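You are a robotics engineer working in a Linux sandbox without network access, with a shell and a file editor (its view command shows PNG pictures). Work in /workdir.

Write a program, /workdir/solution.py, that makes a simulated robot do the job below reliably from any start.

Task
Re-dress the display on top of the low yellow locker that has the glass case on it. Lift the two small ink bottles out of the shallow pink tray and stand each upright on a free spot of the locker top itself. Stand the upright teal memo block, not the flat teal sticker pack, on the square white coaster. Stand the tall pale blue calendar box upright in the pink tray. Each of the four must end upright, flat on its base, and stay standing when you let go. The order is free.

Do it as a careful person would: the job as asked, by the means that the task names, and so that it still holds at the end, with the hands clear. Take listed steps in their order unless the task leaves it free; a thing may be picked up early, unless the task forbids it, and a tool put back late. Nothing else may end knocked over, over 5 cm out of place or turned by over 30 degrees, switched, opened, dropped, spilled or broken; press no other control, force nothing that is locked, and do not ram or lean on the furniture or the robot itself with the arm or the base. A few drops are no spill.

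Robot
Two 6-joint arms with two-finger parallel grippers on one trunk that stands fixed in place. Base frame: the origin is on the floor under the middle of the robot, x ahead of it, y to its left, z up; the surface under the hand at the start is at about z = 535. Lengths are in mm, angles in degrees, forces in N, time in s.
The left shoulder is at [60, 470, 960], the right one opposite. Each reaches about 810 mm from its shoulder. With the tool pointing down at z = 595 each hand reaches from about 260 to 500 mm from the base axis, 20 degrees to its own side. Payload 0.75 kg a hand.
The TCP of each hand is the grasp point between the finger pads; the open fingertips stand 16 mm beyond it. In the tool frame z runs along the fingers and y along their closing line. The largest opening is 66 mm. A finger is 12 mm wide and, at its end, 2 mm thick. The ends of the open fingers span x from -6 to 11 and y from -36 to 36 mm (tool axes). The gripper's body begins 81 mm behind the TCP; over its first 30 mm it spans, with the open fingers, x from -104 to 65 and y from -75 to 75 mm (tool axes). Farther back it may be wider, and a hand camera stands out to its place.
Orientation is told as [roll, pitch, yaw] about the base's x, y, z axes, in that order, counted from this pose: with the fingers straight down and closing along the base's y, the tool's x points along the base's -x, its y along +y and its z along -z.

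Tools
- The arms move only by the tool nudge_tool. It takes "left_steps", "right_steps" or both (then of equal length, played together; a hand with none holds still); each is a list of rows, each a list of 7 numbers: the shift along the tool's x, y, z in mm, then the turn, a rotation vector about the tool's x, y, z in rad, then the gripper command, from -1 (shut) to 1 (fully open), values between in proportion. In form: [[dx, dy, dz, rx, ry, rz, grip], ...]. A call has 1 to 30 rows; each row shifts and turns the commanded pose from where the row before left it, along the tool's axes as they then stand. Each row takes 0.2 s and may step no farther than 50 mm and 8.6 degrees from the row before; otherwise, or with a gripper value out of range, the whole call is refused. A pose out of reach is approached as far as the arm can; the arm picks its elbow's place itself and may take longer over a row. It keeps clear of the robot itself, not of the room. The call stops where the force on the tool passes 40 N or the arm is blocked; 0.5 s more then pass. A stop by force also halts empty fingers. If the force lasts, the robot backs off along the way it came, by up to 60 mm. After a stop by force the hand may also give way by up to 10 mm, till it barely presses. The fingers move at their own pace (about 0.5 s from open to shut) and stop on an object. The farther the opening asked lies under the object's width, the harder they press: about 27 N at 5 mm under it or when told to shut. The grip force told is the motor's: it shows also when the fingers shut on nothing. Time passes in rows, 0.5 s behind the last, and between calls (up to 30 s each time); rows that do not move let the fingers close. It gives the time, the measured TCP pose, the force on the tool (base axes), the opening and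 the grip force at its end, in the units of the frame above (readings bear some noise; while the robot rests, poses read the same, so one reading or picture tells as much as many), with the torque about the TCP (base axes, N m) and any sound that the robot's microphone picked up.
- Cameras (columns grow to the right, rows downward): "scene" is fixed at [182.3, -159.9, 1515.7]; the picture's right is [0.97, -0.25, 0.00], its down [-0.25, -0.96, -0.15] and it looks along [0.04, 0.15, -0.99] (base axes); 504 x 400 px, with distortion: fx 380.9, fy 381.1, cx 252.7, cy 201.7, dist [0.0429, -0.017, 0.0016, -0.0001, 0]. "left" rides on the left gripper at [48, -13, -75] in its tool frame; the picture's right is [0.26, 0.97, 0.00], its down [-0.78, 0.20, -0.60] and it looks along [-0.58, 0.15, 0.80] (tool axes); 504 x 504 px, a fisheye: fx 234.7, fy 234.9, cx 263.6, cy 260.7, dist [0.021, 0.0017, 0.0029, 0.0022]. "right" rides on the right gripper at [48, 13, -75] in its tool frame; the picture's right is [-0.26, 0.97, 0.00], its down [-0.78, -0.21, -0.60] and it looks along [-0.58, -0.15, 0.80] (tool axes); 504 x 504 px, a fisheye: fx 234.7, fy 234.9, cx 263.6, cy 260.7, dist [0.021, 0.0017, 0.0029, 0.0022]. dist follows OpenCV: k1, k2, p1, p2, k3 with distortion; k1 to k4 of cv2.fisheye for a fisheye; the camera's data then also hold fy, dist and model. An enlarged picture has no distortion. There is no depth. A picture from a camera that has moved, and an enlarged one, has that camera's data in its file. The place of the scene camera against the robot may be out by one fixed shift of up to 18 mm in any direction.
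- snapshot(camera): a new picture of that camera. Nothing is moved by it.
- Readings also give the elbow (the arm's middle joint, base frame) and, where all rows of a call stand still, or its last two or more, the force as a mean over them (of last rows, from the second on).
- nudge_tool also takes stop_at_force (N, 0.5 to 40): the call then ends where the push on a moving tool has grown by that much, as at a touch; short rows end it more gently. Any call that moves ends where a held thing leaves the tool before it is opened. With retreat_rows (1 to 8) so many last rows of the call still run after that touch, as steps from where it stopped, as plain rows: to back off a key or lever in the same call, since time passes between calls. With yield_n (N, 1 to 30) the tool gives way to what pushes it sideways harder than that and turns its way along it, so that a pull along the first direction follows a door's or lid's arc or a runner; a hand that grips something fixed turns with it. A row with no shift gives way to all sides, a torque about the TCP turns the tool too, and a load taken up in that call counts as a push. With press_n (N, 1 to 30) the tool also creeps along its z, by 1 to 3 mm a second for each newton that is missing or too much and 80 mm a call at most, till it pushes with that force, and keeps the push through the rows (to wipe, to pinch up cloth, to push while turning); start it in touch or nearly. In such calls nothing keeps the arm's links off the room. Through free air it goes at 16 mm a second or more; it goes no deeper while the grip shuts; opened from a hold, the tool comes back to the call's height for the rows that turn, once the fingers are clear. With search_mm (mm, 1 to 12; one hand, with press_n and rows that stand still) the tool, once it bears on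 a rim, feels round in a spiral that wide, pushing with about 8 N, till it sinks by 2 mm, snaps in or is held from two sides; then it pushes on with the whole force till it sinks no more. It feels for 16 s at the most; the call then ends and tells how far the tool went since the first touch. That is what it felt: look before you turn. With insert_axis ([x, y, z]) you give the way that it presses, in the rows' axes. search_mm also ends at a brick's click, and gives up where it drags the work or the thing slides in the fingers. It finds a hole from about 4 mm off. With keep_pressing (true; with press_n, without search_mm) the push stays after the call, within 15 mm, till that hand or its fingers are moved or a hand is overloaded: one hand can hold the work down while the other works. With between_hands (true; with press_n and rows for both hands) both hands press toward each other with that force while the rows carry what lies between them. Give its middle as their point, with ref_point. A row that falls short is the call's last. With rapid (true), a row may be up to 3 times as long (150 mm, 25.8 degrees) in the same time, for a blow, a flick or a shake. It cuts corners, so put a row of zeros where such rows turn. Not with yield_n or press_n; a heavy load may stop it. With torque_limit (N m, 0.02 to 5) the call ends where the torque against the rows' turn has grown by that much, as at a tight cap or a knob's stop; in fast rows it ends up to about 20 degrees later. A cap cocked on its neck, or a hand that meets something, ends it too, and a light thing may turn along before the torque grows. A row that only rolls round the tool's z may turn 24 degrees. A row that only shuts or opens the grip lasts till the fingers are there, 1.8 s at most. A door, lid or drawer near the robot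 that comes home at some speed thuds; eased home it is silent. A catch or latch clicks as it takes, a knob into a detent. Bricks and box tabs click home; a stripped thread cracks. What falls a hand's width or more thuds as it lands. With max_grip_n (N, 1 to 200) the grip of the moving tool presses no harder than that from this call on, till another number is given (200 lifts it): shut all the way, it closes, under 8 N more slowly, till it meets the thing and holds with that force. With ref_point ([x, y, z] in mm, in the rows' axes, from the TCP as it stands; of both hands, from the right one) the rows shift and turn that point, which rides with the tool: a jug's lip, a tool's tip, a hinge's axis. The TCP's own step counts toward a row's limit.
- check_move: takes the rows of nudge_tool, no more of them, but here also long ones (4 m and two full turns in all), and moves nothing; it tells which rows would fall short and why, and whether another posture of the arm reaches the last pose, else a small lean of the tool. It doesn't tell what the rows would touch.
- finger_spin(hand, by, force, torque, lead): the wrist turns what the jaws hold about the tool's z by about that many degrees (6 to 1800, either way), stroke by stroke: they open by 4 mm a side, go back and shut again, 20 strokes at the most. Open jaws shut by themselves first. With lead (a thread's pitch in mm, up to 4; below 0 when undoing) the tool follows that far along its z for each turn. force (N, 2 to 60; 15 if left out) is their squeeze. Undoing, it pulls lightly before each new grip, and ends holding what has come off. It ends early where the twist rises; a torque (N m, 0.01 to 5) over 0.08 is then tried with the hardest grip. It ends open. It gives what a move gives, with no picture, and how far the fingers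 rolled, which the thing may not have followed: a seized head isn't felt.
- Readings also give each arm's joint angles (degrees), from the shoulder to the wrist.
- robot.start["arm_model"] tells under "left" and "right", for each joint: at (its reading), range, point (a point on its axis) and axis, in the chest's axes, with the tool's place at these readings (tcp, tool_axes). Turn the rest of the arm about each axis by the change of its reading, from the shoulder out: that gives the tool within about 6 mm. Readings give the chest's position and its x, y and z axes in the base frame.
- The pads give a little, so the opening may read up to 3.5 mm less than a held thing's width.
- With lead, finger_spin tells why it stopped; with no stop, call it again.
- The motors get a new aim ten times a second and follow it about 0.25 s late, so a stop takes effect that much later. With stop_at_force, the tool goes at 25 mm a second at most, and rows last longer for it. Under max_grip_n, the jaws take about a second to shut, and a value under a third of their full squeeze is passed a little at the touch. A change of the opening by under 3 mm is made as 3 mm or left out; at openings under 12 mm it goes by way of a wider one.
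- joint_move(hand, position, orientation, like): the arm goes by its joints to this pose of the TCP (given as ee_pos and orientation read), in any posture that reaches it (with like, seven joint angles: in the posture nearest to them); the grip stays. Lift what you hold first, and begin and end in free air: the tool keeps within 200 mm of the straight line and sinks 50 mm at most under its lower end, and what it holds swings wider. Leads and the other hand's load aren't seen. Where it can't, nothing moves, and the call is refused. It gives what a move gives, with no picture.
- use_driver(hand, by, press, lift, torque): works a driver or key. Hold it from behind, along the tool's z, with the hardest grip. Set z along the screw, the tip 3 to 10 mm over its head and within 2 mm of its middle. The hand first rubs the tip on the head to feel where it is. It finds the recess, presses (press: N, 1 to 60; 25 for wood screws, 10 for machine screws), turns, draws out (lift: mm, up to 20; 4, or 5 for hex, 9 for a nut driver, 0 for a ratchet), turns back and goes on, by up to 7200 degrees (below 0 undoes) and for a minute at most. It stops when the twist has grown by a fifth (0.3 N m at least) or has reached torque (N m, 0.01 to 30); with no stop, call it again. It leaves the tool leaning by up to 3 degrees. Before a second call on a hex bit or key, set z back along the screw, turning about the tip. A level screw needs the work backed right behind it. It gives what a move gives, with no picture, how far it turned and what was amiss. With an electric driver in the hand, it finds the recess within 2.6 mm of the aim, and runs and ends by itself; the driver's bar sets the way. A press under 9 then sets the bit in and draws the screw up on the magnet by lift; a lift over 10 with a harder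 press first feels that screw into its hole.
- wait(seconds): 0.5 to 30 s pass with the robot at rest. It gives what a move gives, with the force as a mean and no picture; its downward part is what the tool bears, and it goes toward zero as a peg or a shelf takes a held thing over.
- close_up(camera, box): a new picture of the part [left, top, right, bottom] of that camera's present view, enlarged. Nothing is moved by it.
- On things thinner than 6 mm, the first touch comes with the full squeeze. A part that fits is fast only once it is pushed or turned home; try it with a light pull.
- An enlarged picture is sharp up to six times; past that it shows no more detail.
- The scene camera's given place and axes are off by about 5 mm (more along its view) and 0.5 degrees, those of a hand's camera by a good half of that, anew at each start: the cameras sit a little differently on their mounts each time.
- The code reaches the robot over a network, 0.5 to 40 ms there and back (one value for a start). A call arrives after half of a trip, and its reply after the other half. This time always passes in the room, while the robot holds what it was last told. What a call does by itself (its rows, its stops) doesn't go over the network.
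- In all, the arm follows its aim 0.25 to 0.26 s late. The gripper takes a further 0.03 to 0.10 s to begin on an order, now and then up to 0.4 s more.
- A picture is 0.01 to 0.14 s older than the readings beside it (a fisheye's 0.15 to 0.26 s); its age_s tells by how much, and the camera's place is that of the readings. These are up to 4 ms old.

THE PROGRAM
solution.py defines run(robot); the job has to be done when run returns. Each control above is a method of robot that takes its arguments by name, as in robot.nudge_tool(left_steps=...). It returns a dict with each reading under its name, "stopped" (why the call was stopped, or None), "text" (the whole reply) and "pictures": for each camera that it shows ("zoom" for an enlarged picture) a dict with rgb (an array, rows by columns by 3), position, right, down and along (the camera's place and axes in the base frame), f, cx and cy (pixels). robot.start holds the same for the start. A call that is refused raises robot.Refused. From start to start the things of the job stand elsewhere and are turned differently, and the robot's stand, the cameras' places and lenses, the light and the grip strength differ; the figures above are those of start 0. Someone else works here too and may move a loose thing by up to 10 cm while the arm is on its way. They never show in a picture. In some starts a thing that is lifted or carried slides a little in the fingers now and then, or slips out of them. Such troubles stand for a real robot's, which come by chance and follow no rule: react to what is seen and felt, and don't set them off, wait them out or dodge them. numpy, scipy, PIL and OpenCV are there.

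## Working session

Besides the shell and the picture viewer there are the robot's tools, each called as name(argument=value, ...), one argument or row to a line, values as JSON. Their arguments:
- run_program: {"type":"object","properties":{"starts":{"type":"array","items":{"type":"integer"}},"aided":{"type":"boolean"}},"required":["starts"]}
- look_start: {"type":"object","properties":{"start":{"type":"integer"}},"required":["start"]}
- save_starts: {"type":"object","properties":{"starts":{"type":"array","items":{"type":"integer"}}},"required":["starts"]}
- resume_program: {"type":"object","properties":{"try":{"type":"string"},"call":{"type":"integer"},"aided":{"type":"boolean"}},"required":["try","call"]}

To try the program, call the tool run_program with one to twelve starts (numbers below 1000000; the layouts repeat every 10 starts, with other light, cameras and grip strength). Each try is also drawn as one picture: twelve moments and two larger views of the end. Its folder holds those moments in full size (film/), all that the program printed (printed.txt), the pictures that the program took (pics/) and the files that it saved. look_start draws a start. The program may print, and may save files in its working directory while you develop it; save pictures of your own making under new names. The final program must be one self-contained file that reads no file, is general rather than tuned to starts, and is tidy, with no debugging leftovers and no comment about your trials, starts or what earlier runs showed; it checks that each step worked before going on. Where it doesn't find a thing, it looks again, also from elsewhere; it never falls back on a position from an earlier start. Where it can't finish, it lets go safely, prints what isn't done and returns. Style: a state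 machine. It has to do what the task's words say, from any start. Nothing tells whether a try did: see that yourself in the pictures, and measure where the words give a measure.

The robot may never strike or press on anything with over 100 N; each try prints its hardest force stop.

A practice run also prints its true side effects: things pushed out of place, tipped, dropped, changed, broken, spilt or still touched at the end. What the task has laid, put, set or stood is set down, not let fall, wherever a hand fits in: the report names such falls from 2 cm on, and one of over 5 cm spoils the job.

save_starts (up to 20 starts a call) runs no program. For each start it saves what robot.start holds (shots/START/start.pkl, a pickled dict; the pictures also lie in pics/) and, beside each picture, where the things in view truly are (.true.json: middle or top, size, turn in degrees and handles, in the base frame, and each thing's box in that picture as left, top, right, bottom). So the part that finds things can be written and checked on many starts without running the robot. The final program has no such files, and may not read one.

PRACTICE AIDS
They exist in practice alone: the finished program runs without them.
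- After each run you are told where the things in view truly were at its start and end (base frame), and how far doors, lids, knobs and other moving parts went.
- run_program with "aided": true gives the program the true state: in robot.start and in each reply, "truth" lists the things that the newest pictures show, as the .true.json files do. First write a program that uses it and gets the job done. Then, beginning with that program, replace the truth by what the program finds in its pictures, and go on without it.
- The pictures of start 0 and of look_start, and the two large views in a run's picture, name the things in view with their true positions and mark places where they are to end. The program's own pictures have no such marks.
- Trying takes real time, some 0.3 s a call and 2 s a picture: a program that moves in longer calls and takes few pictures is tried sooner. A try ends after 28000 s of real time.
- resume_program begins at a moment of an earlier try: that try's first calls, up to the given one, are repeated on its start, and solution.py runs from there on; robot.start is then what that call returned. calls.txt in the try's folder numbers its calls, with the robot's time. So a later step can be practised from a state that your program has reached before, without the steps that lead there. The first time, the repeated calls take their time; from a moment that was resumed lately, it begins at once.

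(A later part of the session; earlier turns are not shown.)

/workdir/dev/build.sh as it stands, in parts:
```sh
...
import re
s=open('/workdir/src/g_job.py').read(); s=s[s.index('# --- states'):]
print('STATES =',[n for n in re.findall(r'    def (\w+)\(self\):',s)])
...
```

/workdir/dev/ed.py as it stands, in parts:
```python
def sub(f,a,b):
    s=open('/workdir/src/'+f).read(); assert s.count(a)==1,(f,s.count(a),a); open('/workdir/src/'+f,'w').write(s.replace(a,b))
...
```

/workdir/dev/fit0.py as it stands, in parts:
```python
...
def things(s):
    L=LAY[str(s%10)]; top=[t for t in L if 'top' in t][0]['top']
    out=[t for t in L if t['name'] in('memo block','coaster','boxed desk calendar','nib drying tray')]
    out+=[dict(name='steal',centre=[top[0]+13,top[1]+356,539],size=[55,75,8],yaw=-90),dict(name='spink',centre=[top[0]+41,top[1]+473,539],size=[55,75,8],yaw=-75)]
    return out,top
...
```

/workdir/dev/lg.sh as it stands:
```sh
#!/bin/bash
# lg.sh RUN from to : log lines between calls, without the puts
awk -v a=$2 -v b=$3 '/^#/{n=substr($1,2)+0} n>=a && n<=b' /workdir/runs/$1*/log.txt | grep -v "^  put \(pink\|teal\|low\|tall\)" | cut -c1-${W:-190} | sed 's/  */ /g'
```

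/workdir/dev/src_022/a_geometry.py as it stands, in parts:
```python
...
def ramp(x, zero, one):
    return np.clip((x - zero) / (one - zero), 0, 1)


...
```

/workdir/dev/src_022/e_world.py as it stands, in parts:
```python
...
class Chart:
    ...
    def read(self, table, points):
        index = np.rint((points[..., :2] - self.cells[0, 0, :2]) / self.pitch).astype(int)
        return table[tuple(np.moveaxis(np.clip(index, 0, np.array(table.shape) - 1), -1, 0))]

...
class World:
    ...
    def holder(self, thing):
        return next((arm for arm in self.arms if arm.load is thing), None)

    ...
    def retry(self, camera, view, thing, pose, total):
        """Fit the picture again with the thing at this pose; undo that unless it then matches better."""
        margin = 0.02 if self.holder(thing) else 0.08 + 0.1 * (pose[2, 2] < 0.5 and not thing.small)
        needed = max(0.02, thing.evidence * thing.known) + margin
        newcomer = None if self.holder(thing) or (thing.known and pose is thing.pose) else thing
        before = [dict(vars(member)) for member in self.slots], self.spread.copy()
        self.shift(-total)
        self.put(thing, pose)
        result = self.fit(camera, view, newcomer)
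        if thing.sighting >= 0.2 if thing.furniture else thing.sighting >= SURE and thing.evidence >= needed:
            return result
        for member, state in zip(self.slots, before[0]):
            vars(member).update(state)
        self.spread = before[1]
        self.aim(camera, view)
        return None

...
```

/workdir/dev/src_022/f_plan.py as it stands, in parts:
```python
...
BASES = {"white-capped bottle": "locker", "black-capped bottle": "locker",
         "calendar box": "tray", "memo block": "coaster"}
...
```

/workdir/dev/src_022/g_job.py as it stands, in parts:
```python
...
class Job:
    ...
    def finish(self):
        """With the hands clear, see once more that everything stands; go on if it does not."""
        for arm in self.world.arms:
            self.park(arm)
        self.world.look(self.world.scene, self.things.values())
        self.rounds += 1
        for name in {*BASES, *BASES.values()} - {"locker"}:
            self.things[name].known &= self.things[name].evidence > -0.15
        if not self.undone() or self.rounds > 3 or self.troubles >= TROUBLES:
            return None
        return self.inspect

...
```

```bash
cd /workdir && W=190 dev/lg.sh '022*81' 0 400 | sed -n '126,146p;192,216p;250,266p;488,512p' | grep -v route
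```

```text
== line_up
#55 move r 2 [ 323.6 -269.8 598.1] err [ 0.8 0.5 -0.9 0.2 -0.4 -0.3] F [-5.9 -4.5 -5.6] w 41.6
#56 move r 3 [ 323.6 -269.8 587. ] err [-0.6 -0.6 0.9 -0. -0. 0.1] F [-5.1 -2.8 8.4] w 41.6
#57 look r 0.2s [-12.1 2.5 -4.4 1.8 -2. -1.5] loc 52/10 whi 33/57 hold [ -1.7 4.8 33.8 126. -125.3 3.8]
== set_down
#58 move r 3 [ 323.5 -269.7 575. ] err [ 0.7 -0.2 -0.2 0. 0. -0.2] F [-8. -4.4 9. ] w 41.6
#59 look r 0.2s [-12.2 2.2 -4.4 1.7 -2. -1.5] loc 50/10 whi 33/57 hold [ -1.7 4.8 33.8 126. -125.3 3.8]
#60 move r 4 [ 323.7 -269.7 570.5] err [ 0.2 -0.5 -0.2 -0.1 0.2 0.1] F [-4.7 -6.5 9.5] w 41.6
#61 move r 4 [ 323.7 -269.7 566.3] err [-0.4 0.3 0.4 -0.1 0. 0. ] F [-5.2 -5.1 7.4] w 41.6
#62 move r 4 [ 323.7 -269.7 562.7] err [ 2. 1.8 3.5 0.2 -0.2 -0.2] F [-7.2 -4.7 16.9] w 41.6
== release
 put white-capped bottle [ 327.9 -268.7 535. ] yaw -131 up 1.00 
#64 move r 13 [ 328.7 -265.8 663. ] err [ 0.3 1.3 0.8 0.6 -0.6 0. ] F [ 7.5 5.2 -13.3] w 65.6
 put white-capped bottle [ 327.4 -266. 535. ] yaw -130 up 1.00 
 put white-capped bottle [ 381. -396. 535.] yaw -84 up 1.00 
 put white-capped bottle [ 387. -417. 535.] yaw -68 up 1.00 
 put white-capped bottle [ 378. -396. 535.] yaw -60 up 1.00 
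#65 look r 4.9s [-12.5 2.2 -4.9 1.7 -2.1 -1.2] loc 79/16 tra 100/31 whi 77/42
== choose
pick black-capped bottle 0.7s cost 11.2 right at [317.3 -53. 539.1] tool z [0.13, 0.16, -0.98] q [57.5 12.4 70.7 -4.2 22.4 10.1]
== approach
#88 move r 2 [ 338.1 -315.8 597.6] err [-0.9 -0.7 -0.7 -0.1 0.3 0.2] F [ -0.4 0.7 -11.5] w 33.3
#89 move r 3 [ 338.1 -315.8 586.5] err [ 1.6 0.5 0.8 0. -0. 0.1] F [-6.2 -5.2 11.9] w 33.3
#90 move r 2 [ 338.1 -315.8 586.5] err [ 2.2 0.4 0.7 0.3 -0.5 0.4] F [ 3.2 -0.5 10.5] w 33.3
#91 move r 2 [ 338.1 -315.8 586.5] err [ 0.4 0.3 1. -0. 0.2 -0.3] F [-6.1 -5.4 15.2] w 33.3
#92 look r 0.2s [-17.5 7.1 -4.8 2.8 -1.6 -0.9] bla 50/23 hold [ 7.5 3.6 32.8 0.1 -168.3 -0.4]
== set_down
#93 move r 3 [ 338.3 -315.9 574.6] err [-2.8 -0.3 -3.8 0. 0.1 -0.1] F [-3.9 -2.8 7.3] w 33.3
#94 move r 2 [ 338.3 -315.9 574.6] err [ 1.3 1.4 1.3 0.2 -0.2 -0.2] F [ 0.5 -0.2 -10.3] w 33.3
#95 move r 2 [ 338.3 -315.9 574.6] err [ 0.6 -0.2 0.3 0.1 -0.2 -0.1] F [2.3 3.1 1.9] w 33.3
#96 look r 0.2s [-17.7 7.2 -4.8 2.9 -1.5 -0.9] bla 55/21 hold [ 7.5 3.6 33.1 0.1 -168.3 -0.4]
#97 move r 4 [ 338.5 -315.9 571. ] err [-2.5 -1.7 -1.7 -0.3 0.4 -0.1] F [-7. -5.5 10.1] w 33.3
#98 move r 4 [ 338.5 -315.9 565.2] err [ 1.6 0.3 3. -0.2 -0.1 0.3] F [-8.3 -6.1 17. ] w 33.3
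== release
 put black-capped bottle [ 343.3 -315.9 535. ] yaw -100 up 1.00 
#100 move r 13 [ 342.6 -295.6 664. ] err [ 1.5 1.7 0.8 0.1 -0.4 -0.2] F [ 8.1 5.2 -11.5] w 65.9
 put black-capped bottle [ 343.8 -314.7 535. ] yaw -101 up 1.00 
 put black-capped bottle [ 273. -318. 535.] yaw -148 up 1.00 
 put black-capped bottle [ 276. -315. 535.] yaw 128 up 1.00 
 put black-capped bottle [ 273. -315. 535.] yaw -76 up 1.00 
#101 look r 5.0s [-17.6 7.6 -4.7 2.9 -1.6 -1.1] loc 52/13 cal 100/34 whi 61/24 bla 76/50
== choose
pick white-capped bottle 0.4s cost 1000.0
!! No safe grasp for the white-capped bottle as it is seen to stand.
pick black-capped bottle 0.6s cost 7.6 right at [ 273.4 -317.7 535. ] tool z [0.19, -0.36, -0.91] q [ 49.2 16. 106.6 -71.1 26.7 0.3]
== approach
== line_up
#120 move r 2 [ 326.3 -263.8 584.9] err [ 0.4 -0.5 -0.5 -0. 0.2 0.1] F [-5.7 -4.3 8.5] w 41.3
#121 move r 3 [ 326.3 -263.8 573.9] err [-0.3 -0.1 -0.3 0. 0.1 -0. ] F [-3.6 -4.4 10.3] w 41.3
#122 look r 0.2s [-24.3 10. -7.9 2.2 1.6 -1.2] cal 100/38 bla 100/28 hold [ -6.3 3.9 19.6 114.7 113.8 24.5]
== set_down
#123 move r 3 [ 326. -263.5 561.4] err [-0.2 1.1 -0.1 -0.1 -0. 0.3] F [-4.6 -3.9 10.2] w 41.3
#124 look r 0.2s [-24.5 9.8 -7.9 2.1 1.6 -1.2] tra 100/12 cal 100/34 bla 100/28 hold [ -5.9 4. 19.2 114.7 113.6 24.7]
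#125 move r 4 [ 325.9 -263.4 557.4] err [ 2. 2.1 2.4 0.3 -0.4 0. ] F [-4.7 -2.6 16.1] w 41.3
#126 move r 4 [ 325.9 -263.4 555.8] err [ 3. 1.6 2.7 0.3 -0.5 -0.3] F [-3.2 -2.7 17.6] w 41.3
== release
 put black-capped bottle [ 325.8 -269.2 535. ] yaw -116 up 1.00 
#128 move r 13 [ 289.4 -245.8 645.8] err [ 1.5 0.2 0.8 0.2 -0.2 0. ] F [ 5.4 5. -13.9] w 65.9
#129 look r 1.7s [-23.3 11.6 -7.5 2.5 1.2 -0.9] tra 100/31 cal 100/57 bla 100/50 tal 100/25 low 100/27
== choose
pick white-capped bottle 0.4s cost 1000.0
!! No safe grasp for the white-capped bottle as it is seen to stand.
pick calendar box 0.4s cost 1.9 right at [ 468. -247.7 535.1] tool z [-0.1, 0.04, -0.99] q [ 25.1 15.3 63.6 5.5 49.3 -137.8]
pick white-capped bottle 0.3s cost 1000.0
!! No safe grasp for the white-capped bottle as it is seen to stand.
== finish
#278 move l 35 [300. 450. 850.] err [-1. -4.9 1.1 -1.1 0.1 -0.5] F [10.7 -2.1 -5.8] w 65.9
#279 look s 0.2s [ 0.5 0.3 -0.4 -0.1 0.2 0.2] loc 72/53 tra 100/89 coa 100/76 mem 72/100 cal 91/74 bla 79/69 tea 100/100 pin 69/100 tal 100/97 low 96/77
== inspect
#280 move r 9 [ 380. -468.6 790. ] err [-3.7 -0.3 -4.4 -0. 1.1 -0.4] F [ 2.8 -0.3 6.7] w 65.9
#281 look r 0.2s [-5.9 -2. -3.2 0.2 -2.5 -1.5] loc 78/20 tra 68/33 whi 42/66 bla 92/66
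== survey
#282 move r 9 [ 300. -450. 850.] err [ 0.5 -0.2 1.5 -0.1 -0.9 0.3] F [12.1 -0.1 -2.3] w 65.9
#283 look s 0.2s [ 0.5 0.3 -0.3 -0.1 0.2 0.1] loc 74/53 tra 100/89 coa 100/76 mem 73/95 cal 91/74 bla 80/71 tea 100/100 pin 69/100 tal 100/94 low 96/77
#284 move r 11 [ 380. -447.5 790. ] err [-1.5 -0. -1.4 -0. 1. -0.1] F [3.4 0.1 5.7] w 65.9
 put white-capped bottle [ 345. -315. 535.] yaw 80 up 1.00 
#285 look r 3.8s [-4.5 -0.2 -2.8 0.3 -2.7 -1.4] loc 64/35 tra 35/29 whi 100/76 bla 83/57
== choose
pick white-capped bottle 0.7s cost 15.3 right at [ 345.2 -315.3 535. ] tool z [0.03, -0.22, -0.98] q [ 33.7 17.9 96. -33.4 23.5 -14.1]
== approach
#286 move r 20 [ 342.1 -288.1 684. ] err [-0.6 -3.7 -2.2 -0.5 -0. 0.6] F [-8.2 -5.3 8.6] w 65.9
#287 look r 1.5s [-9.4 10.9 -5.3 2.2 -1.8 -1.1] loc 80/19 tra 85/41 cal 95/40 whi 92/90 bla 89/66 tea 70/76 tal 100/36 low 100/44
#288 move r 11 [ 344.9 -304.2 608.8] err [ 2.2 0.2 -0.2 -0.1 -0.1 -0.3] F [-7.5 -4.3 9.1] w 65.9
```

```bash
cd /workdir && python3 - <<'E'
exec(open('dev/ed.py').read())
sub('e_world.py','''        needed = max(0.02, thing.evidence * thing.known) + margin
''','''        if thing.known and not self.holder(thing):  # things seldom move far
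            margin += 0.12 * ramp(np.linalg.norm((pose - thing.pose)[:3, 3]), 90, 130)
        needed = max(0.02, thing.evidence * thing.known) + margin
''')
sub('g_job.py','''        for name in {*BASES, *BASES.values()} - {"locker"}:
            self.things[name].known &= self.things[name].evidence > -0.15
''','''        for thing in (self.things[name] for name in {*BASES, *BASES.values()} - {"locker"}):
            if not (thing.known or thing.handled):  # what was seen before may have been something else
                thing.pose = thing.hint = None
            thing.known &= thing.evidence > -0.15
''')
E
dev/build.sh && cat dev/bumps.py | head -40
```

```text
1860 solution.py
"""bumps.py RUNGLOB...: things that moved while no hand held them"""
import pickle,glob,sys,re,numpy as np
np.set_printoptions(precision=0,suppress=True)
for run in sorted(r for g in sys.argv[1:] for r in glob.glob('/workdir/runs/'+g)):
    D=pickle.load(open(run+'/log.pkl','rb')); S={}; st=th=''
    for l in open(run+'/log.txt'):
        if l.startswith('=='): st=l.split()[1]
        if l.startswith('pick'): th=l.split()[1][:3]
        m=re.match(r'#(\d+)',l)
        if m: S[int(m[1])]=(st,th,'hold' in l)
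    last={}; out=[]; shut={'left':False,'right':False}; tcp={}; held=set()
    for n,(name,k,r) in enumerate(D['log'],1):
        for h in shut:
            if h+'_steps' in k: shut[h]=k[h+'_steps'][-1][6]<0; tcp[h]=np.array(r[h+'_ee_pos'])
        if name!='snapshot': continue
        for x in r.get('truth',[]):
            if 'centre' not in x or x['name'] not in('ink bottle','memo block','coaster','boxed desk calendar','nib drying tray','display glass','sticker pack','glass display case'): continue
            c=np.array(x['centre'],float); L=last.setdefault(x['name'],[]); multi=x['name'] in('ink bottle','sticker pack','display glass')
            i=min(range(len(L)),key=lambda i:np.linalg.norm(L[i][0]-c),default=None)
            if i is None or (multi and len(L)<2 and np.linalg.norm(L[i][0]-c)>45): L.append([c,n]); continue
            d=c-L[i][0]; st,th,_=S.get(n,('?','?',0))
            mine={'whi':'ink bottle','bla':'ink bottle','mem':'memo block','cal':'boxed desk calendar'}.get(th)==x['name']
            if np.linalg.norm(d)>2.2 and not(mine and st not in('approach','survey','choose','finish') ): out.append('#%d-%d %s/%s %s %s'%(L[i][1],n,st,th,x['name'].split()[-1],d))
            L[i]=[c,n]
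    F=max(np.linalg.norm(r[h+'_ft_force']) for name,k,r in D['log'] if name!='snapshot' for h in shut)
    print(run[-11:],'Fmax %.0f'%F,'; '.join(out))
```

run_program(
  starts=[90,91,92,93,94,95,96,97,98,99],
  aided=true,
)

```text
start 90: the program ran to its end; ended at 258 s after 151 calls; force stops 0; side effects: none; picture: runs/023_start90/film.png
truly, at the start (base frame, mm): ink bottle middle [375.0, -190.0, 567.0], turned -166.0 degrees; near locker top top [370.0, -190.0, 535.0], turned -90.0 degrees; ink bottle middle [357.0, -122.0, 567.0], turned -166.0 degrees; memo block middle [470.0, 173.0, 585.0], turned 67.0 degrees; coaster middle [270.0, 66.0, 537.0], turned -160.0 degrees; boxed desk calendar middle [297.0, -354.0, 590.0], turned 4.0 degrees; nib drying tray middle [366.0, -156.0, 542.0], turned -76.0 degrees; wooden bookmark middle [470.0, 35.0, 640.0], turned -90.0 degrees; wooden bookmark middle [473.0, 35.0, 640.0], turned -90.0 degrees; wooden bookmark middle [476.0, 35.0, 640.0], turned -90.0 degrees; candy pouch middle [605.0, -262.0, 750.0], turned -91.0 degrees; potted plant middle [598.0, -288.0, 1022.0], turned 61.0 degrees; display glass middle [460.0, 35.0, 600.0], turned 0.0 degrees; sticker pack middle [383.0, 166.0, 539.0], turned -90.0 degrees; candy pouch middle [671.0, -267.0, 750.0], turned -91.0 degrees; wooden bookmark middle [519.0, -74.0, 633.0], turned -90.0 degrees
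truly, at the end (base frame, mm): ink bottle middle [452.0, -294.0, 563.0], turned 165.0 degrees; near locker top top [370.0, -190.0, 535.0], turned -90.0 degrees; ink bottle middle [276.0, -54.0, 563.0], turned -164.0 degrees; memo block middle [269.0, 65.0, 589.0], turned 20.0 degrees; coaster middle [270.0, 66.0, 537.0], turned -160.0 degrees; boxed desk calendar middle [366.0, -156.0, 594.0], turned 104.0 degrees; nib drying tray middle [366.0, -156.0, 542.0], turned -76.0 degrees; guest book middle [340.0, 450.0, 559.0], turned -86.0 degrees; guest book middle [340.0, 450.0, 543.0], turned -90.0 degrees; enamel pin box middle [360.0, -490.0, 554.0], turned -91.0 degrees; enamel pin box middle [440.0, -490.0, 574.0], turned -88.0 degrees; glass display case lid middle [409.0, -630.0, 633.0], turned to -0.0 degrees (shut 0.0, open 100.0); enamel pin box middle [390.0, -580.0, 571.0], turned -85.0 degrees; prompt card deck middle [530.0, 425.0, 589.0], turned -90.0 degrees; prompt card deck middle [530.0, 515.0, 589.0], turned -90.0 degrees; candy pouch middle [605.0, -262.0, 750.0], turned -91.0 degrees
truly, parts that move: glass display case lid turns from 0 (shut) to 100 (open) degrees: -0 at the start, -0 to -0 on the way, -0 at the end; near locker second door turns from 0 (shut) to 105 (open) degrees: 0 at the start, 0 to 0 on the way, 0 at the end; near locker third door turns from 0 (shut) to 105 (open) degrees: 0 at the start, 0 to 0 on the way, 0 at the end

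start 91: the program ran to its end; ended at 272 s after 166 calls; force stops 0; side effects: none; picture: runs/023_start91/film.png
truly, at the start (base frame, mm): ink bottle middle [381.0, -101.0, 567.0], turned -131.0 degrees; near locker top top [420.0, -140.0, 535.0], turned -90.0 degrees; ink bottle middle [329.0, -55.0, 567.0], turned -131.0 degrees; memo block middle [538.0, 235.0, 585.0], turned 161.0 degrees; coaster middle [315.0, 111.0, 537.0], turned 70.0 degrees; boxed desk calendar middle [477.0, -250.0, 590.0], turned 158.0 degrees; nib drying tray middle [355.0, -78.0, 542.0], turned -41.0 degrees; wooden bookmark middle [520.0, 85.0, 640.0], turned -90.0 degrees; wooden bookmark middle [523.0, 85.0, 640.0], turned -90.0 degrees; wooden bookmark middle [526.0, 85.0, 640.0], turned -90.0 degrees; display glass middle [510.0, 85.0, 600.0], turned 0.0 degrees; candy pouch middle [655.0, -212.0, 750.0], turned -91.0 degrees; sticker pack middle [433.0, 216.0, 539.0], turned -90.0 degrees; candy pouch middle [654.0, -84.0, 750.0], turned -89.0 degrees; potted plant middle [648.0, -238.0, 1022.0], turned 61.0 degrees; wooden bookmark middle [569.0, -24.0, 633.0], turned -90.0 degrees
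truly, at the end (base frame, mm): ink bottle middle [331.0, -242.0, 563.0], turned 138.0 degrees; near locker top top [420.0, -140.0, 535.0], turned -90.0 degrees; ink bottle middle [333.0, -323.0, 563.0], turned 77.0 degrees; memo block middle [317.0, 109.0, 589.0], turned 71.0 degrees; coaster middle [315.0, 111.0, 537.0], turned 70.0 degrees; boxed desk calendar middle [355.0, -77.0, 594.0], turned 139.0 degrees; nib drying tray middle [355.0, -78.0, 542.0], turned -41.0 degrees; guest book middle [390.0, 500.0, 559.0], turned -86.0 degrees; glass display case lid middle [459.0, -580.0, 633.0], turned to -0.0 degrees (shut 0.0, open 100.0); enamel pin box middle [410.0, -440.0, 554.0], turned -91.0 degrees; guest book middle [390.0, 500.0, 543.0], turned -90.0 degrees; enamel pin box middle [440.0, -530.0, 571.0], turned -85.0 degrees; enamel pin box middle [490.0, -440.0, 574.0], turned -88.0 degrees; glass display case middle [460.0, -580.0, 582.0], turned -90.0 degrees; sticker pack middle [461.0, 333.0, 539.0], turned -75.0 degrees; enamel pin box middle [420.0, -630.0, 546.0], turned -96.0 degrees
truly, parts that move: glass display case lid turns from 0 (shut) to 100 (open) degrees: -0 at the start, -0 to -0 on the way, -0 at the end; near locker second door turns from 0 (shut) to 105 (open) degrees: 0 at the start, 0 to 0 on the way, 0 at the end; near locker third door turns from 0 (shut) to 105 (open) degrees: 0 at the start, 0 to 0 on the way, 0 at the end

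start 92: the program ran to its end; ended at 343 s after 192 calls; force stops 0; side effects: none; picture: runs/023_start92/film.png
truly, at the start (base frame, mm): ink bottle middle [312.0, -107.0, 567.0], turned 162.0 degrees; near locker top top [420.0, -140.0, 535.0], turned -90.0 degrees; ink bottle middle [334.0, -41.0, 567.0], turned 162.0 degrees; memo block middle [564.0, 337.0, 585.0], turned 5.0 degrees; coaster middle [351.0, 83.0, 537.0], turned -100.0 degrees; boxed desk calendar middle [365.0, -242.0, 590.0], turned 119.0 degrees; nib drying tray middle [323.0, -74.0, 542.0], turned -108.0 degrees; wooden bookmark middle [520.0, 85.0, 640.0], turned -90.0 degrees; wooden bookmark middle [523.0, 85.0, 640.0], turned -90.0 degrees; wooden bookmark middle [526.0, 85.0, 640.0], turned -90.0 degrees; display glass middle [510.0, 85.0, 600.0], turned 0.0 degrees; sticker pack middle [433.0, 216.0, 539.0], turned -90.0 degrees; wooden bookmark middle [569.0, -24.0, 633.0], turned -90.0 degrees; wooden bookmark middle [574.0, -24.0, 633.0], turned -90.0 degrees; candy pouch middle [655.0, -212.0, 750.0], turned -91.0 degrees; candy pouch middle [654.0, -84.0, 750.0], turned -89.0 degrees
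truly, at the end (base frame, mm): ink bottle middle [484.0, -264.0, 563.0], turned 72.0 degrees; near locker top top [420.0, -140.0, 535.0], turned -90.0 degrees; ink bottle middle [436.0, -135.0, 563.0], turned 104.0 degrees; memo block middle [351.0, 83.0, 589.0], turned -10.0 degrees; coaster middle [351.0, 83.0, 537.0], turned -100.0 degrees; boxed desk calendar middle [324.0, -72.0, 594.0], turned 72.0 degrees; nib drying tray middle [323.0, -74.0, 542.0], turned -108.0 degrees; glass display case lid middle [459.0, -580.0, 633.0], turned to -0.0 degrees (shut 0.0, open 100.0); guest book middle [390.0, 500.0, 559.0], turned -86.0 degrees; enamel pin box middle [410.0, -440.0, 554.0], turned -91.0 degrees; enamel pin box middle [440.0, -530.0, 571.0], turned -85.0 degrees; guest book middle [390.0, 500.0, 543.0], turned -90.0 degrees; enamel pin box middle [490.0, -440.0, 574.0], turned -88.0 degrees; glass display case middle [460.0, -580.0, 582.0], turned -90.0 degrees; sticker pack middle [461.0, 333.0, 539.0], turned -75.0 degrees; enamel pin box middle [420.0, -630.0, 546.0], turned -96.0 degrees
truly, parts that move: glass display case lid turns from 0 (shut) to 100 (open) degrees: -0 at the start, -0 to -0 on the way, -0 at the end; near locker second door turns from 0 (shut) to 105 (open) degrees: 0 at the start, 0 to 0 on the way, 0 at the end; near locker third door turns from 0 (shut) to 105 (open) degrees: 0 at the start, 0 to 0 on the way, 0 at the end
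lift: the black-capped bottle does not sit in the fingers as it did

start 93: the program ran to its end; ended at 287 s after 167 calls; force stops 0; side effects: none; picture: runs/023_start93/film.png
truly, at the start (base frame, mm): ink bottle middle [293.0, -82.0, 567.0], turned 95.0 degrees; near locker top top [420.0, -140.0, 535.0], turned -90.0 degrees; ink bottle middle [363.0, -76.0, 567.0], turned 95.0 degrees; memo block middle [556.0, 268.0, 585.0], turned -60.0 degrees; coaster middle [398.0, 67.0, 537.0], turned -93.0 degrees; boxed desk calendar middle [421.0, -223.0, 590.0], turned -171.0 degrees; nib drying tray middle [328.0, -79.0, 542.0], turned -175.0 degrees; candy pouch middle [655.0, -212.0, 750.0], turned -91.0 degrees; wooden bookmark middle [520.0, 85.0, 640.0], turned -90.0 degrees; wooden bookmark middle [523.0, 85.0, 640.0], turned -90.0 degrees; wooden bookmark middle [526.0, 85.0, 640.0], turned -90.0 degrees; candy pouch middle [654.0, -84.0, 750.0], turned -89.0 degrees; display glass middle [510.0, 85.0, 600.0], turned 0.0 degrees; potted plant middle [723.0, 242.0, 767.0], turned 85.0 degrees; candy pouch middle [721.0, -217.0, 750.0], turned -91.0 degrees; enamel pin box middle [490.0, -440.0, 574.0], turned -88.0 degrees
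truly, at the end (base frame, mm): ink bottle middle [328.0, -323.0, 563.0], turned 4.0 degrees; near locker top top [420.0, -140.0, 535.0], turned -90.0 degrees; ink bottle middle [423.0, -326.0, 563.0], turned -85.0 degrees; memo block middle [401.0, 65.0, 589.0], turned -92.0 degrees; coaster middle [398.0, 66.0, 537.0], turned -93.0 degrees; boxed desk calendar middle [328.0, -76.0, 594.0], turned -175.0 degrees; nib drying tray middle [328.0, -79.0, 542.0], turned -175.0 degrees; glass display case lid middle [459.0, -580.0, 633.0], turned to -0.0 degrees (shut 0.0, open 100.0); guest book middle [390.0, 500.0, 559.0], turned -86.0 degrees; enamel pin box middle [410.0, -440.0, 554.0], turned -91.0 degrees; guest book middle [390.0, 500.0, 543.0], turned -90.0 degrees; enamel pin box middle [440.0, -530.0, 571.0], turned -85.0 degrees; enamel pin box middle [490.0, -440.0, 574.0], turned -88.0 degrees; glass display case middle [460.0, -580.0, 582.0], turned -90.0 degrees; sticker pack middle [461.0, 333.0, 539.0], turned -75.0 degrees; enamel pin box middle [420.0, -630.0, 546.0], turned -96.0 degrees
truly, parts that move: glass display case lid turns from 0 (shut) to 100 (open) degrees: -0 at the start, -0 to -0 on the way, -0 at the end; near locker second door turns from 0 (shut) to 105 (open) degrees: 0 at the start, 0 to 0 on the way, 0 at the end; near locker third door turns from 0 (shut) to 105 (open) degrees: 0 at the start, 0 to 0 on the way, 0 at the end; near locker third latch turns from 90 (shut) to 0 (open) degrees: 0 at the start, 0 to 0 on the way, 0 at the end

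start 94: the program ran to its end; ended at 285 s after 161 calls; force stops 0; side effects: none; picture: runs/023_start94/film.png
truly, at the start (base frame, mm): ink bottle middle [374.0, -128.0, 567.0], turned 149.0 degrees; near locker top top [420.0, -140.0, 535.0], turned -90.0 degrees; ink bottle middle [410.0, -68.0, 567.0], turned 149.0 degrees; memo block middle [548.0, 188.0, 585.0], turned -57.0 degrees; coaster middle [391.0, 111.0, 537.0], turned -64.0 degrees; boxed desk calendar middle [534.0, -263.0, 590.0], turned 141.0 degrees; nib drying tray middle [392.0, -98.0, 542.0], turned -121.0 degrees; wooden bookmark middle [520.0, 85.0, 640.0], turned -90.0 degrees; wooden bookmark middle [523.0, 85.0, 640.0], turned -90.0 degrees; wooden bookmark middle [526.0, 85.0, 640.0], turned -90.0 degrees; display glass middle [510.0, 85.0, 600.0], turned 0.0 degrees; sticker pack middle [433.0, 216.0, 539.0], turned -90.0 degrees; candy pouch middle [655.0, -212.0, 750.0], turned -91.0 degrees; wooden bookmark middle [569.0, -24.0, 633.0], turned -90.0 degrees; wooden bookmark middle [571.0, -24.0, 632.0], turned -90.0 degrees; candy pouch middle [654.0, -84.0, 750.0], turned -89.0 degrees
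truly, at the end (base frame, mm): ink bottle middle [349.0, -249.0, 563.0], turned -92.0 degrees; near locker top top [420.0, -140.0, 535.0], turned -90.0 degrees; ink bottle middle [414.0, -313.0, 563.0], turned 29.0 degrees; memo block middle [392.0, 110.0, 589.0], turned -109.0 degrees; coaster middle [392.0, 110.0, 537.0], turned -64.0 degrees; boxed desk calendar middle [394.0, -97.0, 594.0], turned 60.0 degrees; nib drying tray middle [392.0, -98.0, 542.0], turned -121.0 degrees; guest book middle [390.0, 500.0, 559.0], turned -86.0 degrees; glass display case lid middle [459.0, -580.0, 633.0], turned to -0.0 degrees (shut 0.0, open 100.0); guest book middle [390.0, 500.0, 543.0], turned -90.0 degrees; enamel pin box middle [410.0, -440.0, 554.0], turned -91.0 degrees; enamel pin box middle [440.0, -530.0, 571.0], turned -85.0 degrees; enamel pin box middle [490.0, -440.0, 574.0], turned -88.0 degrees; sticker pack middle [461.0, 333.0, 539.0], turned -75.0 degrees; glass display case middle [460.0, -580.0, 582.0], turned -90.0 degrees; prompt card deck middle [580.0, 475.0, 589.0], turned -90.0 degrees
truly, parts that move: glass display case lid turns from 0 (shut) to 100 (open) degrees: -0 at the start, -0 to -0 on the way, -0 at the end; near locker second door turns from 0 (shut) to 105 (open) degrees: 0 at the start, 0 to 0 on the way, 0 at the end; near locker third door turns from 0 (shut) to 105 (open) degrees: 0 at the start, 0 to 0 on the way, 0 at the end
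release: the memo block is not seen where it should be

start 95: the program ran to its end; ended at 262 s after 144 calls; force stops 0; side effects: none; picture: runs/023_start95/film.png
truly, at the start (base frame, mm): ink bottle middle [309.0, -98.0, 567.0], turned 89.0 degrees; near locker top top [370.0, -140.0, 535.0], turned -90.0 degrees; ink bottle middle [379.0, -98.0, 567.0], turned 89.0 degrees; memo block middle [513.0, 221.0, 585.0], turned -40.0 degrees; coaster middle [282.0, 71.0, 537.0], turned -142.0 degrees; boxed desk calendar middle [360.0, -225.0, 590.0], turned 147.0 degrees; nib drying tray middle [344.0, -98.0, 542.0], turned 179.0 degrees; wooden bookmark middle [470.0, 85.0, 640.0], turned -90.0 degrees; wooden bookmark middle [473.0, 85.0, 640.0], turned -90.0 degrees; wooden bookmark middle [476.0, 85.0, 640.0], turned -90.0 degrees; display glass middle [460.0, 85.0, 600.0], turned 0.0 degrees; candy pouch middle [605.0, -212.0, 750.0], turned -91.0 degrees; wooden bookmark middle [519.0, -24.0, 633.0], turned -90.0 degrees; wooden bookmark middle [521.0, -24.0, 632.0], turned -90.0 degrees; wooden bookmark middle [524.0, -24.0, 633.0], turned -90.0 degrees; candy pouch middle [604.0, -84.0, 750.0], turned -89.0 degrees
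truly, at the end (base frame, mm): ink bottle middle [276.0, -311.0, 563.0], turned -32.0 degrees; near locker top top [370.0, -140.0, 535.0], turned -90.0 degrees; ink bottle middle [482.0, -230.0, 563.0], turned 60.0 degrees; memo block middle [283.0, 69.0, 589.0], turned -51.0 degrees; coaster middle [282.0, 71.0, 537.0], turned -142.0 degrees; boxed desk calendar middle [345.0, -96.0, 594.0], turned 179.0 degrees; nib drying tray middle [344.0, -98.0, 542.0], turned 179.0 degrees; glass display case lid middle [409.0, -580.0, 633.0], turned to -0.0 degrees (shut 0.0, open 100.0); guest book middle [340.0, 500.0, 559.0], turned -86.0 degrees; enamel pin box middle [390.0, -530.0, 571.0], turned -85.0 degrees; enamel pin box middle [360.0, -440.0, 554.0], turned -91.0 degrees; enamel pin box middle [440.0, -440.0, 574.0], turned -88.0 degrees; guest book middle [340.0, 500.0, 543.0], turned -90.0 degrees; glass display case middle [410.0, -580.0, 582.0], turned -90.0 degrees; sticker pack middle [411.0, 333.0, 539.0], turned -75.0 degrees; prompt card deck middle [530.0, 475.0, 589.0], turned -90.0 degrees
truly, parts that move: glass display case lid turns from 0 (shut) to 100 (open) degrees: -0 at the start, -0 to -0 on the way, -0 at the end; near locker second door turns from 0 (shut) to 105 (open) degrees: 0 at the start, 0 to 0 on the way, 0 at the end; near locker third door turns from 0 (shut) to 105 (open) degrees: 0 at the start, 0 to 0 on the way, 0 at the end

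start 96: the program ran to its end; ended at 253 s after 152 calls; force stops 0; side effects: none; picture: runs/023_start96/film.png
truly, at the start (base frame, mm): ink bottle middle [297.0, -181.0, 567.0], turned 140.0 degrees; near locker top top [370.0, -190.0, 535.0], turned -90.0 degrees; ink bottle middle [341.0, -127.0, 567.0], turned 140.0 degrees; memo block middle [500.0, 175.0, 585.0], turned 142.0 degrees; coaster middle [262.0, 108.0, 537.0], turned -139.0 degrees; boxed desk calendar middle [383.0, -326.0, 590.0], turned -164.0 degrees; nib drying tray middle [319.0, -154.0, 542.0], turned -130.0 degrees; wooden bookmark middle [470.0, 35.0, 640.0], turned -90.0 degrees; wooden bookmark middle [473.0, 35.0, 640.0], turned -90.0 degrees; wooden bookmark middle [476.0, 35.0, 640.0], turned -90.0 degrees; display glass middle [460.0, 35.0, 600.0], turned 0.0 degrees; candy pouch middle [605.0, -262.0, 750.0], turned -91.0 degrees; sticker pack middle [383.0, 166.0, 539.0], turned -90.0 degrees; wooden bookmark middle [519.0, -74.0, 633.0], turned -90.0 degrees; candy pouch middle [604.0, -134.0, 750.0], turned -89.0 degrees; wooden bookmark middle [521.0, -74.0, 632.0], turned -90.0 degrees
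truly, at the end (base frame, mm): ink bottle middle [270.0, -37.0, 563.0], turned -9.0 degrees; near locker top top [370.0, -190.0, 535.0], turned -90.0 degrees; ink bottle middle [464.0, -199.0, 563.0], turned 170.0 degrees; memo block middle [262.0, 106.0, 589.0], turned 41.0 degrees; coaster middle [263.0, 107.0, 537.0], turned -139.0 degrees; boxed desk calendar middle [319.0, -155.0, 594.0], turned -130.0 degrees; nib drying tray middle [319.0, -154.0, 542.0], turned -130.0 degrees; guest book middle [340.0, 450.0, 559.0], turned -86.0 degrees; glass display case lid middle [409.0, -630.0, 633.0], turned to -0.0 degrees (shut 0.0, open 100.0); enamel pin box middle [360.0, -490.0, 554.0], turned -91.0 degrees; guest book middle [340.0, 450.0, 543.0], turned -90.0 degrees; enamel pin box middle [440.0, -490.0, 574.0], turned -88.0 degrees; enamel pin box middle [390.0, -580.0, 571.0], turned -85.0 degrees; glass display case middle [410.0, -630.0, 582.0], turned -90.0 degrees; prompt card deck middle [530.0, 425.0, 589.0], turned -90.0 degrees; sticker pack middle [411.0, 283.0, 539.0], turned -75.0 degrees
truly, parts that move: glass display case lid turns from 0 (shut) to 100 (open) degrees: -0 at the start, -0 to -0 on the way, -0 at the end; near locker second door turns from 0 (shut) to 105 (open) degrees: 0 at the start, 0 to 0 on the way, 0 at the end

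start 97: the program ran to its end; ended at 268 s after 155 calls; force stops 0; side effects: none; picture: runs/023_start97/film.png
truly, at the start (base frame, mm): ink bottle middle [493.0, -204.0, 567.0], turned -107.0 degrees; near locker top top [370.0, -190.0, 535.0], turned -90.0 degrees; ink bottle middle [425.0, -184.0, 567.0], turned -107.0 degrees; memo block middle [505.0, 268.0, 585.0], turned -82.0 degrees; coaster middle [262.0, 7.0, 537.0], turned 61.0 degrees; boxed desk calendar middle [314.0, -291.0, 590.0], turned 110.0 degrees; nib drying tray middle [459.0, -194.0, 542.0], turned -17.0 degrees; candy pouch middle [605.0, -262.0, 750.0], turned -91.0 degrees; wooden bookmark middle [470.0, 35.0, 640.0], turned -90.0 degrees; wooden bookmark middle [473.0, 35.0, 640.0], turned -90.0 degrees; wooden bookmark middle [476.0, 35.0, 640.0], turned -90.0 degrees; enamel pin box middle [440.0, -490.0, 574.0], turned -88.0 degrees; candy pouch middle [604.0, -134.0, 750.0], turned -89.0 degrees; enamel pin box middle [360.0, -490.0, 554.0], turned -91.0 degrees; candy pouch middle [671.0, -267.0, 750.0], turned -91.0 degrees; potted plant middle [598.0, -288.0, 1022.0], turned 61.0 degrees
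truly, at the end (base frame, mm): ink bottle middle [464.0, -338.0, 563.0], turned -166.0 degrees; near locker top top [370.0, -190.0, 535.0], turned -90.0 degrees; ink bottle middle [322.0, -131.0, 563.0], turned -137.0 degrees; memo block middle [264.0, 4.0, 589.0], turned -118.0 degrees; coaster middle [262.0, 6.0, 537.0], turned 61.0 degrees; boxed desk calendar middle [461.0, -192.0, 594.0], turned 163.0 degrees; nib drying tray middle [459.0, -194.0, 542.0], turned -17.0 degrees; guest book middle [340.0, 450.0, 559.0], turned -86.0 degrees; glass display case lid middle [409.0, -630.0, 633.0], turned to -0.0 degrees (shut 0.0, open 100.0); enamel pin box middle [360.0, -490.0, 554.0], turned -91.0 degrees; guest book middle [340.0, 450.0, 543.0], turned -90.0 degrees; enamel pin box middle [440.0, -490.0, 574.0], turned -88.0 degrees; enamel pin box middle [390.0, -580.0, 571.0], turned -85.0 degrees; prompt card deck middle [530.0, 425.0, 589.0], turned -90.0 degrees; prompt card deck middle [530.0, 515.0, 589.0], turned -90.0 degrees; glass display case middle [410.0, -630.0, 582.0], turned -90.0 degrees
truly, parts that move: glass display case lid turns from 0 (shut) to 100 (open) degrees: -0 at the start, -0 to -0 on the way, -0 at the end; near locker second door turns from 0 (shut) to 105 (open) degrees: 0 at the start, 0 to 0 on the way, 0 at the end; near locker third door turns from 0 (shut) to 105 (open) degrees: 0 at the start, 0 to 0 on the way, 0 at the end

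start 98: the program ran to its end; ended at 280 s after 151 calls; force stops 0; side effects: none; picture: runs/023_start98/film.png
truly, at the start (base frame, mm): ink bottle middle [324.0, -121.0, 567.0], turned -15.0 degrees; near locker top top [370.0, -190.0, 535.0], turned -90.0 degrees; ink bottle middle [306.0, -189.0, 567.0], turned -15.0 degrees; memo block middle [525.0, 169.0, 585.0], turned -150.0 degrees; coaster middle [276.0, 33.0, 537.0], turned -150.0 degrees; boxed desk calendar middle [474.0, -329.0, 590.0], turned 38.0 degrees; nib drying tray middle [315.0, -155.0, 542.0], turned 75.0 degrees; candy pouch middle [605.0, -262.0, 750.0], turned -91.0 degrees; candy pouch middle [604.0, -134.0, 750.0], turned -89.0 degrees; candy pouch middle [671.0, -267.0, 750.0], turned -91.0 degrees; wooden bookmark middle [470.0, 35.0, 640.0], turned -90.0 degrees; wooden bookmark middle [473.0, 35.0, 640.0], turned -90.0 degrees; wooden bookmark middle [476.0, 35.0, 640.0], turned -90.0 degrees; display glass middle [460.0, 35.0, 600.0], turned 0.0 degrees; wooden bookmark middle [519.0, -74.0, 633.0], turned -90.0 degrees; wooden bookmark middle [521.0, -74.0, 632.0], turned -90.0 degrees
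truly, at the end (base frame, mm): ink bottle middle [429.0, -226.0, 563.0], turned 15.0 degrees; near locker top top [370.0, -190.0, 535.0], turned -90.0 degrees; ink bottle middle [303.0, -323.0, 563.0], turned -42.0 degrees; memo block middle [277.0, 30.0, 589.0], turned 30.0 degrees; coaster middle [276.0, 33.0, 537.0], turned -150.0 degrees; boxed desk calendar middle [315.0, -153.0, 594.0], turned 75.0 degrees; nib drying tray middle [315.0, -155.0, 542.0], turned 75.0 degrees; glass display case lid middle [409.0, -630.0, 633.0], turned to -0.0 degrees (shut 0.0, open 100.0); guest book middle [340.0, 450.0, 559.0], turned -86.0 degrees; enamel pin box middle [360.0, -490.0, 554.0], turned -91.0 degrees; enamel pin box middle [440.0, -490.0, 574.0], turned -88.0 degrees; enamel pin box middle [390.0, -580.0, 571.0], turned -85.0 degrees; guest book middle [340.0, 450.0, 543.0], turned -90.0 degrees; prompt card deck middle [530.0, 425.0, 589.0], turned -90.0 degrees; glass display case middle [410.0, -630.0, 582.0], turned -90.0 degrees; prompt card deck middle [530.0, 515.0, 589.0], turned -90.0 degrees
truly, parts that move: glass display case lid turns from 0 (shut) to 100 (open) degrees: -0 at the start, -0 to -0 on the way, -0 at the end; near locker third door turns from 0 (shut) to 105 (open) degrees: 0 at the start, 0 to 0 on the way, 0 at the end; near locker second door turns from 0 (shut) to 105 (open) degrees: 0 at the start, 0 to 0 on the way, 0 at the end

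start 99: the program ran to its end; ended at 277 s after 156 calls; force stops 0; side effects: none; picture: runs/023_start99/film.png
truly, at the start (base frame, mm): ink bottle middle [319.0, -79.0, 567.0], turned 110.0 degrees; near locker top top [420.0, -140.0, 535.0], turned -90.0 degrees; ink bottle middle [385.0, -55.0, 567.0], turned 110.0 degrees; memo block middle [552.0, 197.0, 585.0], turned 29.0 degrees; coaster middle [361.0, 82.0, 537.0], turned -10.0 degrees; boxed desk calendar middle [530.0, -156.0, 590.0], turned 84.0 degrees; nib drying tray middle [352.0, -67.0, 542.0], turned -160.0 degrees; wooden bookmark middle [520.0, 85.0, 640.0], turned -90.0 degrees; wooden bookmark middle [523.0, 85.0, 640.0], turned -90.0 degrees; wooden bookmark middle [526.0, 85.0, 640.0], turned -90.0 degrees; display glass middle [510.0, 85.0, 600.0], turned 0.0 degrees; sticker pack middle [433.0, 216.0, 539.0], turned -90.0 degrees; candy pouch middle [655.0, -212.0, 750.0], turned -91.0 degrees; candy pouch middle [654.0, -84.0, 750.0], turned -89.0 degrees; wooden bookmark middle [569.0, -24.0, 633.0], turned -90.0 degrees; wooden bookmark middle [571.0, -24.0, 632.0], turned -90.0 degrees
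truly, at the end (base frame, mm): ink bottle middle [415.0, -255.0, 563.0], turned 21.0 degrees; near locker top top [420.0, -140.0, 535.0], turned -90.0 degrees; ink bottle middle [340.0, -205.0, 563.0], turned 21.0 degrees; memo block middle [362.0, 81.0, 589.0], turned 35.0 degrees; coaster middle [361.0, 82.0, 537.0], turned -10.0 degrees; boxed desk calendar middle [353.0, -64.0, 594.0], turned 21.0 degrees; nib drying tray middle [352.0, -67.0, 542.0], turned -160.0 degrees; guest book middle [390.0, 500.0, 559.0], turned -86.0 degrees; glass display case lid middle [459.0, -580.0, 633.0], turned to -0.0 degrees (shut 0.0, open 100.0); guest book middle [390.0, 500.0, 543.0], turned -90.0 degrees; enamel pin box middle [410.0, -440.0, 554.0], turned -91.0 degrees; enamel pin box middle [440.0, -530.0, 571.0], turned -85.0 degrees; enamel pin box middle [490.0, -440.0, 574.0], turned -88.0 degrees; glass display case middle [460.0, -580.0, 582.0], turned -90.0 degrees; sticker pack middle [461.0, 333.0, 539.0], turned -75.0 degrees; prompt card deck middle [580.0, 475.0, 589.0], turned -90.0 degrees
truly, parts that move: glass display case lid turns from 0 (shut) to 100 (open) degrees: -0 at the start, -0 to -0 on the way, -0 at the end; near locker second door turns from 0 (shut) to 105 (open) degrees: 0 at the start, 0 to 0 on the way, 0 at the end; near locker third door turns from 0 (shut) to 105 (open) degrees: 0 at the start, 0 to 0 on the way, 0 at the end
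```

```bash
cd /workdir && python3 dev/bumps.py '023*' | cut -c1-260 | head -12; W=190 dev/lg.sh '023*94' 140 400 | grep -v route | tail -32
```

```text
023_start90 Fmax 25 
023_start91 Fmax 23 
023_start92 Fmax 25 
023_start93 Fmax 22 
023_start94 Fmax 26 
023_start95 Fmax 24 
023_start96 Fmax 22 
023_start97 Fmax 23 
023_start98 Fmax 24 
023_start99 Fmax 23 
#148 look l 0.3s [ -8.1 -16.5 4.9 0.3 0.4 -3.6] tra 57/39 coa 100/11 mem 58/54 pin 66/46 low 100/11 hold [-29.8 0.7 67.3 -0.6 155.5 0.6]
#149 move l 4 [388.3 97.8 614.7] err [ 1.2 -0.7 0.8 -0.4 -0.1 0.2] F [-5.3 4.3 7.1] w 29.4
#150 move l 4 [388.3 97.8 611.5] err [ 0.8 1. 0.4 0.1 -0. 0.2] F [-3.8 4. 7.5] w 29.4
#151 move l 4 [388.3 97.8 607.9] err [ 1.1 -0.5 3.5 -0.2 -0.2 -0. ] F [-11.6 10.1 16. ] w 29.4
== release
 put memo block [387. 96.8 539. ] yaw 71 up 1.00 
#153 move l 13 [402.2 137.4 698.6] err [-1.8 0.4 -1.3 0.1 0.1 -0.4] F [ 8.9 -6.8 -11.5] w 65.6
 put memo block [387.6 96.9 538.7] yaw 71 up 1.00 
#154 look l 1.0s [ -8.8 -15.7 5. 0.8 0.2 -3.7] tra 53/58 coa 100/66 mem 31/100 tea 100/100 pin 26/100 tal 100/33 low 100/30
!! release: the memo block is not seen where it should be
== recover
== back_off
#156 move l 11 [410.8 169.3 771. ] err [-0. -0.1 -0.1 -0.1 -0.1 0. ] F [12.5 -7.3 -9.7] w 65.6
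 put memo block [389.5 96. 538.7] yaw 73 up 1.00 
#158 look l 1.1s [ -8.8 -14.4 5.7 0.8 0.1 -3.4] loc 100/12 tra 93/66 coa 100/84 mem 50/100 cal 100/24 tea 100/100 pin 30/100 tal 100/77 low 100/50
== survey
#159 move l 24 [300. 450. 850.] err [-0.7 -2.6 0.9 -0.7 -0.7 0.2] F [12.8 -1.5 -4.7] w 65.6
#160 look s 0.2s [-0.2 0.4 7.7 -0.3 0.1 -0. ] loc 93/61 tra 97/89 coa 100/86 mem 75/100 cal 100/88 whi 85/83 bla 61/73 tea 100/100 pin 69/100 tal 100/100 low 100/77
== choose
== finish
#161 look s 0.3s [-0.2 0.4 7.5 -0.3 0.1 -0. ] loc 90/61 tra 97/89 coa 100/86 mem 75/100 cal 100/88 whi 82/83 bla 62/76 tea 100/100 pin 69/100 tal 100/100 low 100/77
end locker [ 456.3 -155.8 534.5] -0
end tray [ 388.2 -113.1 534.9] 60
end coaster [387.6 96.6 535.6] 26
end memo block [388.2 97.2 538.8] 71
end calendar box [ 389.8 -111. 538.8] 60
end white-capped bottle [ 410.3 -329. 534.9] 29
end black-capped bottle [ 345.2 -265.1 535. ] -92
end teal sticker pack [428.4 204.1 534.7] 90
end pink sticker pack [456.6 324.2 535.2] 105
end tall glass [506. 71.8 534.4] -1
end low glass [536.1 -38.9 533.9] -0
```

```bash
cd /workdir && SZ=400 COLS=4 python3 dev/show.py '023*94' 154 154:teal 158 158:teal 2>&1 | tail -3; W=120 dev/lg.sh '023*94' 100 150 | grep -o "^#[0-9]* look .\|mem [0-9]*/[0-9]*" | paste - - | head -20
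```

```text
#101 look r	#106 look r
#108 look r	mem 80/12
#113 look r	mem 88/62
#117 look l	mem 100/100
#120 look l	mem 100/100
#125 look l	mem 100/100
#127 look l	mem 100/54
#130 look l	mem 100/54
#132 look l	mem 100/54
#134 look l	mem 66/54
#136 look l	mem 50/54
#138 look l	mem 83/54
#140 look l	mem 58/54
#142 look l	mem 100/54
#146 look l	mem 50/54
#148 look l	mem 58/54
```

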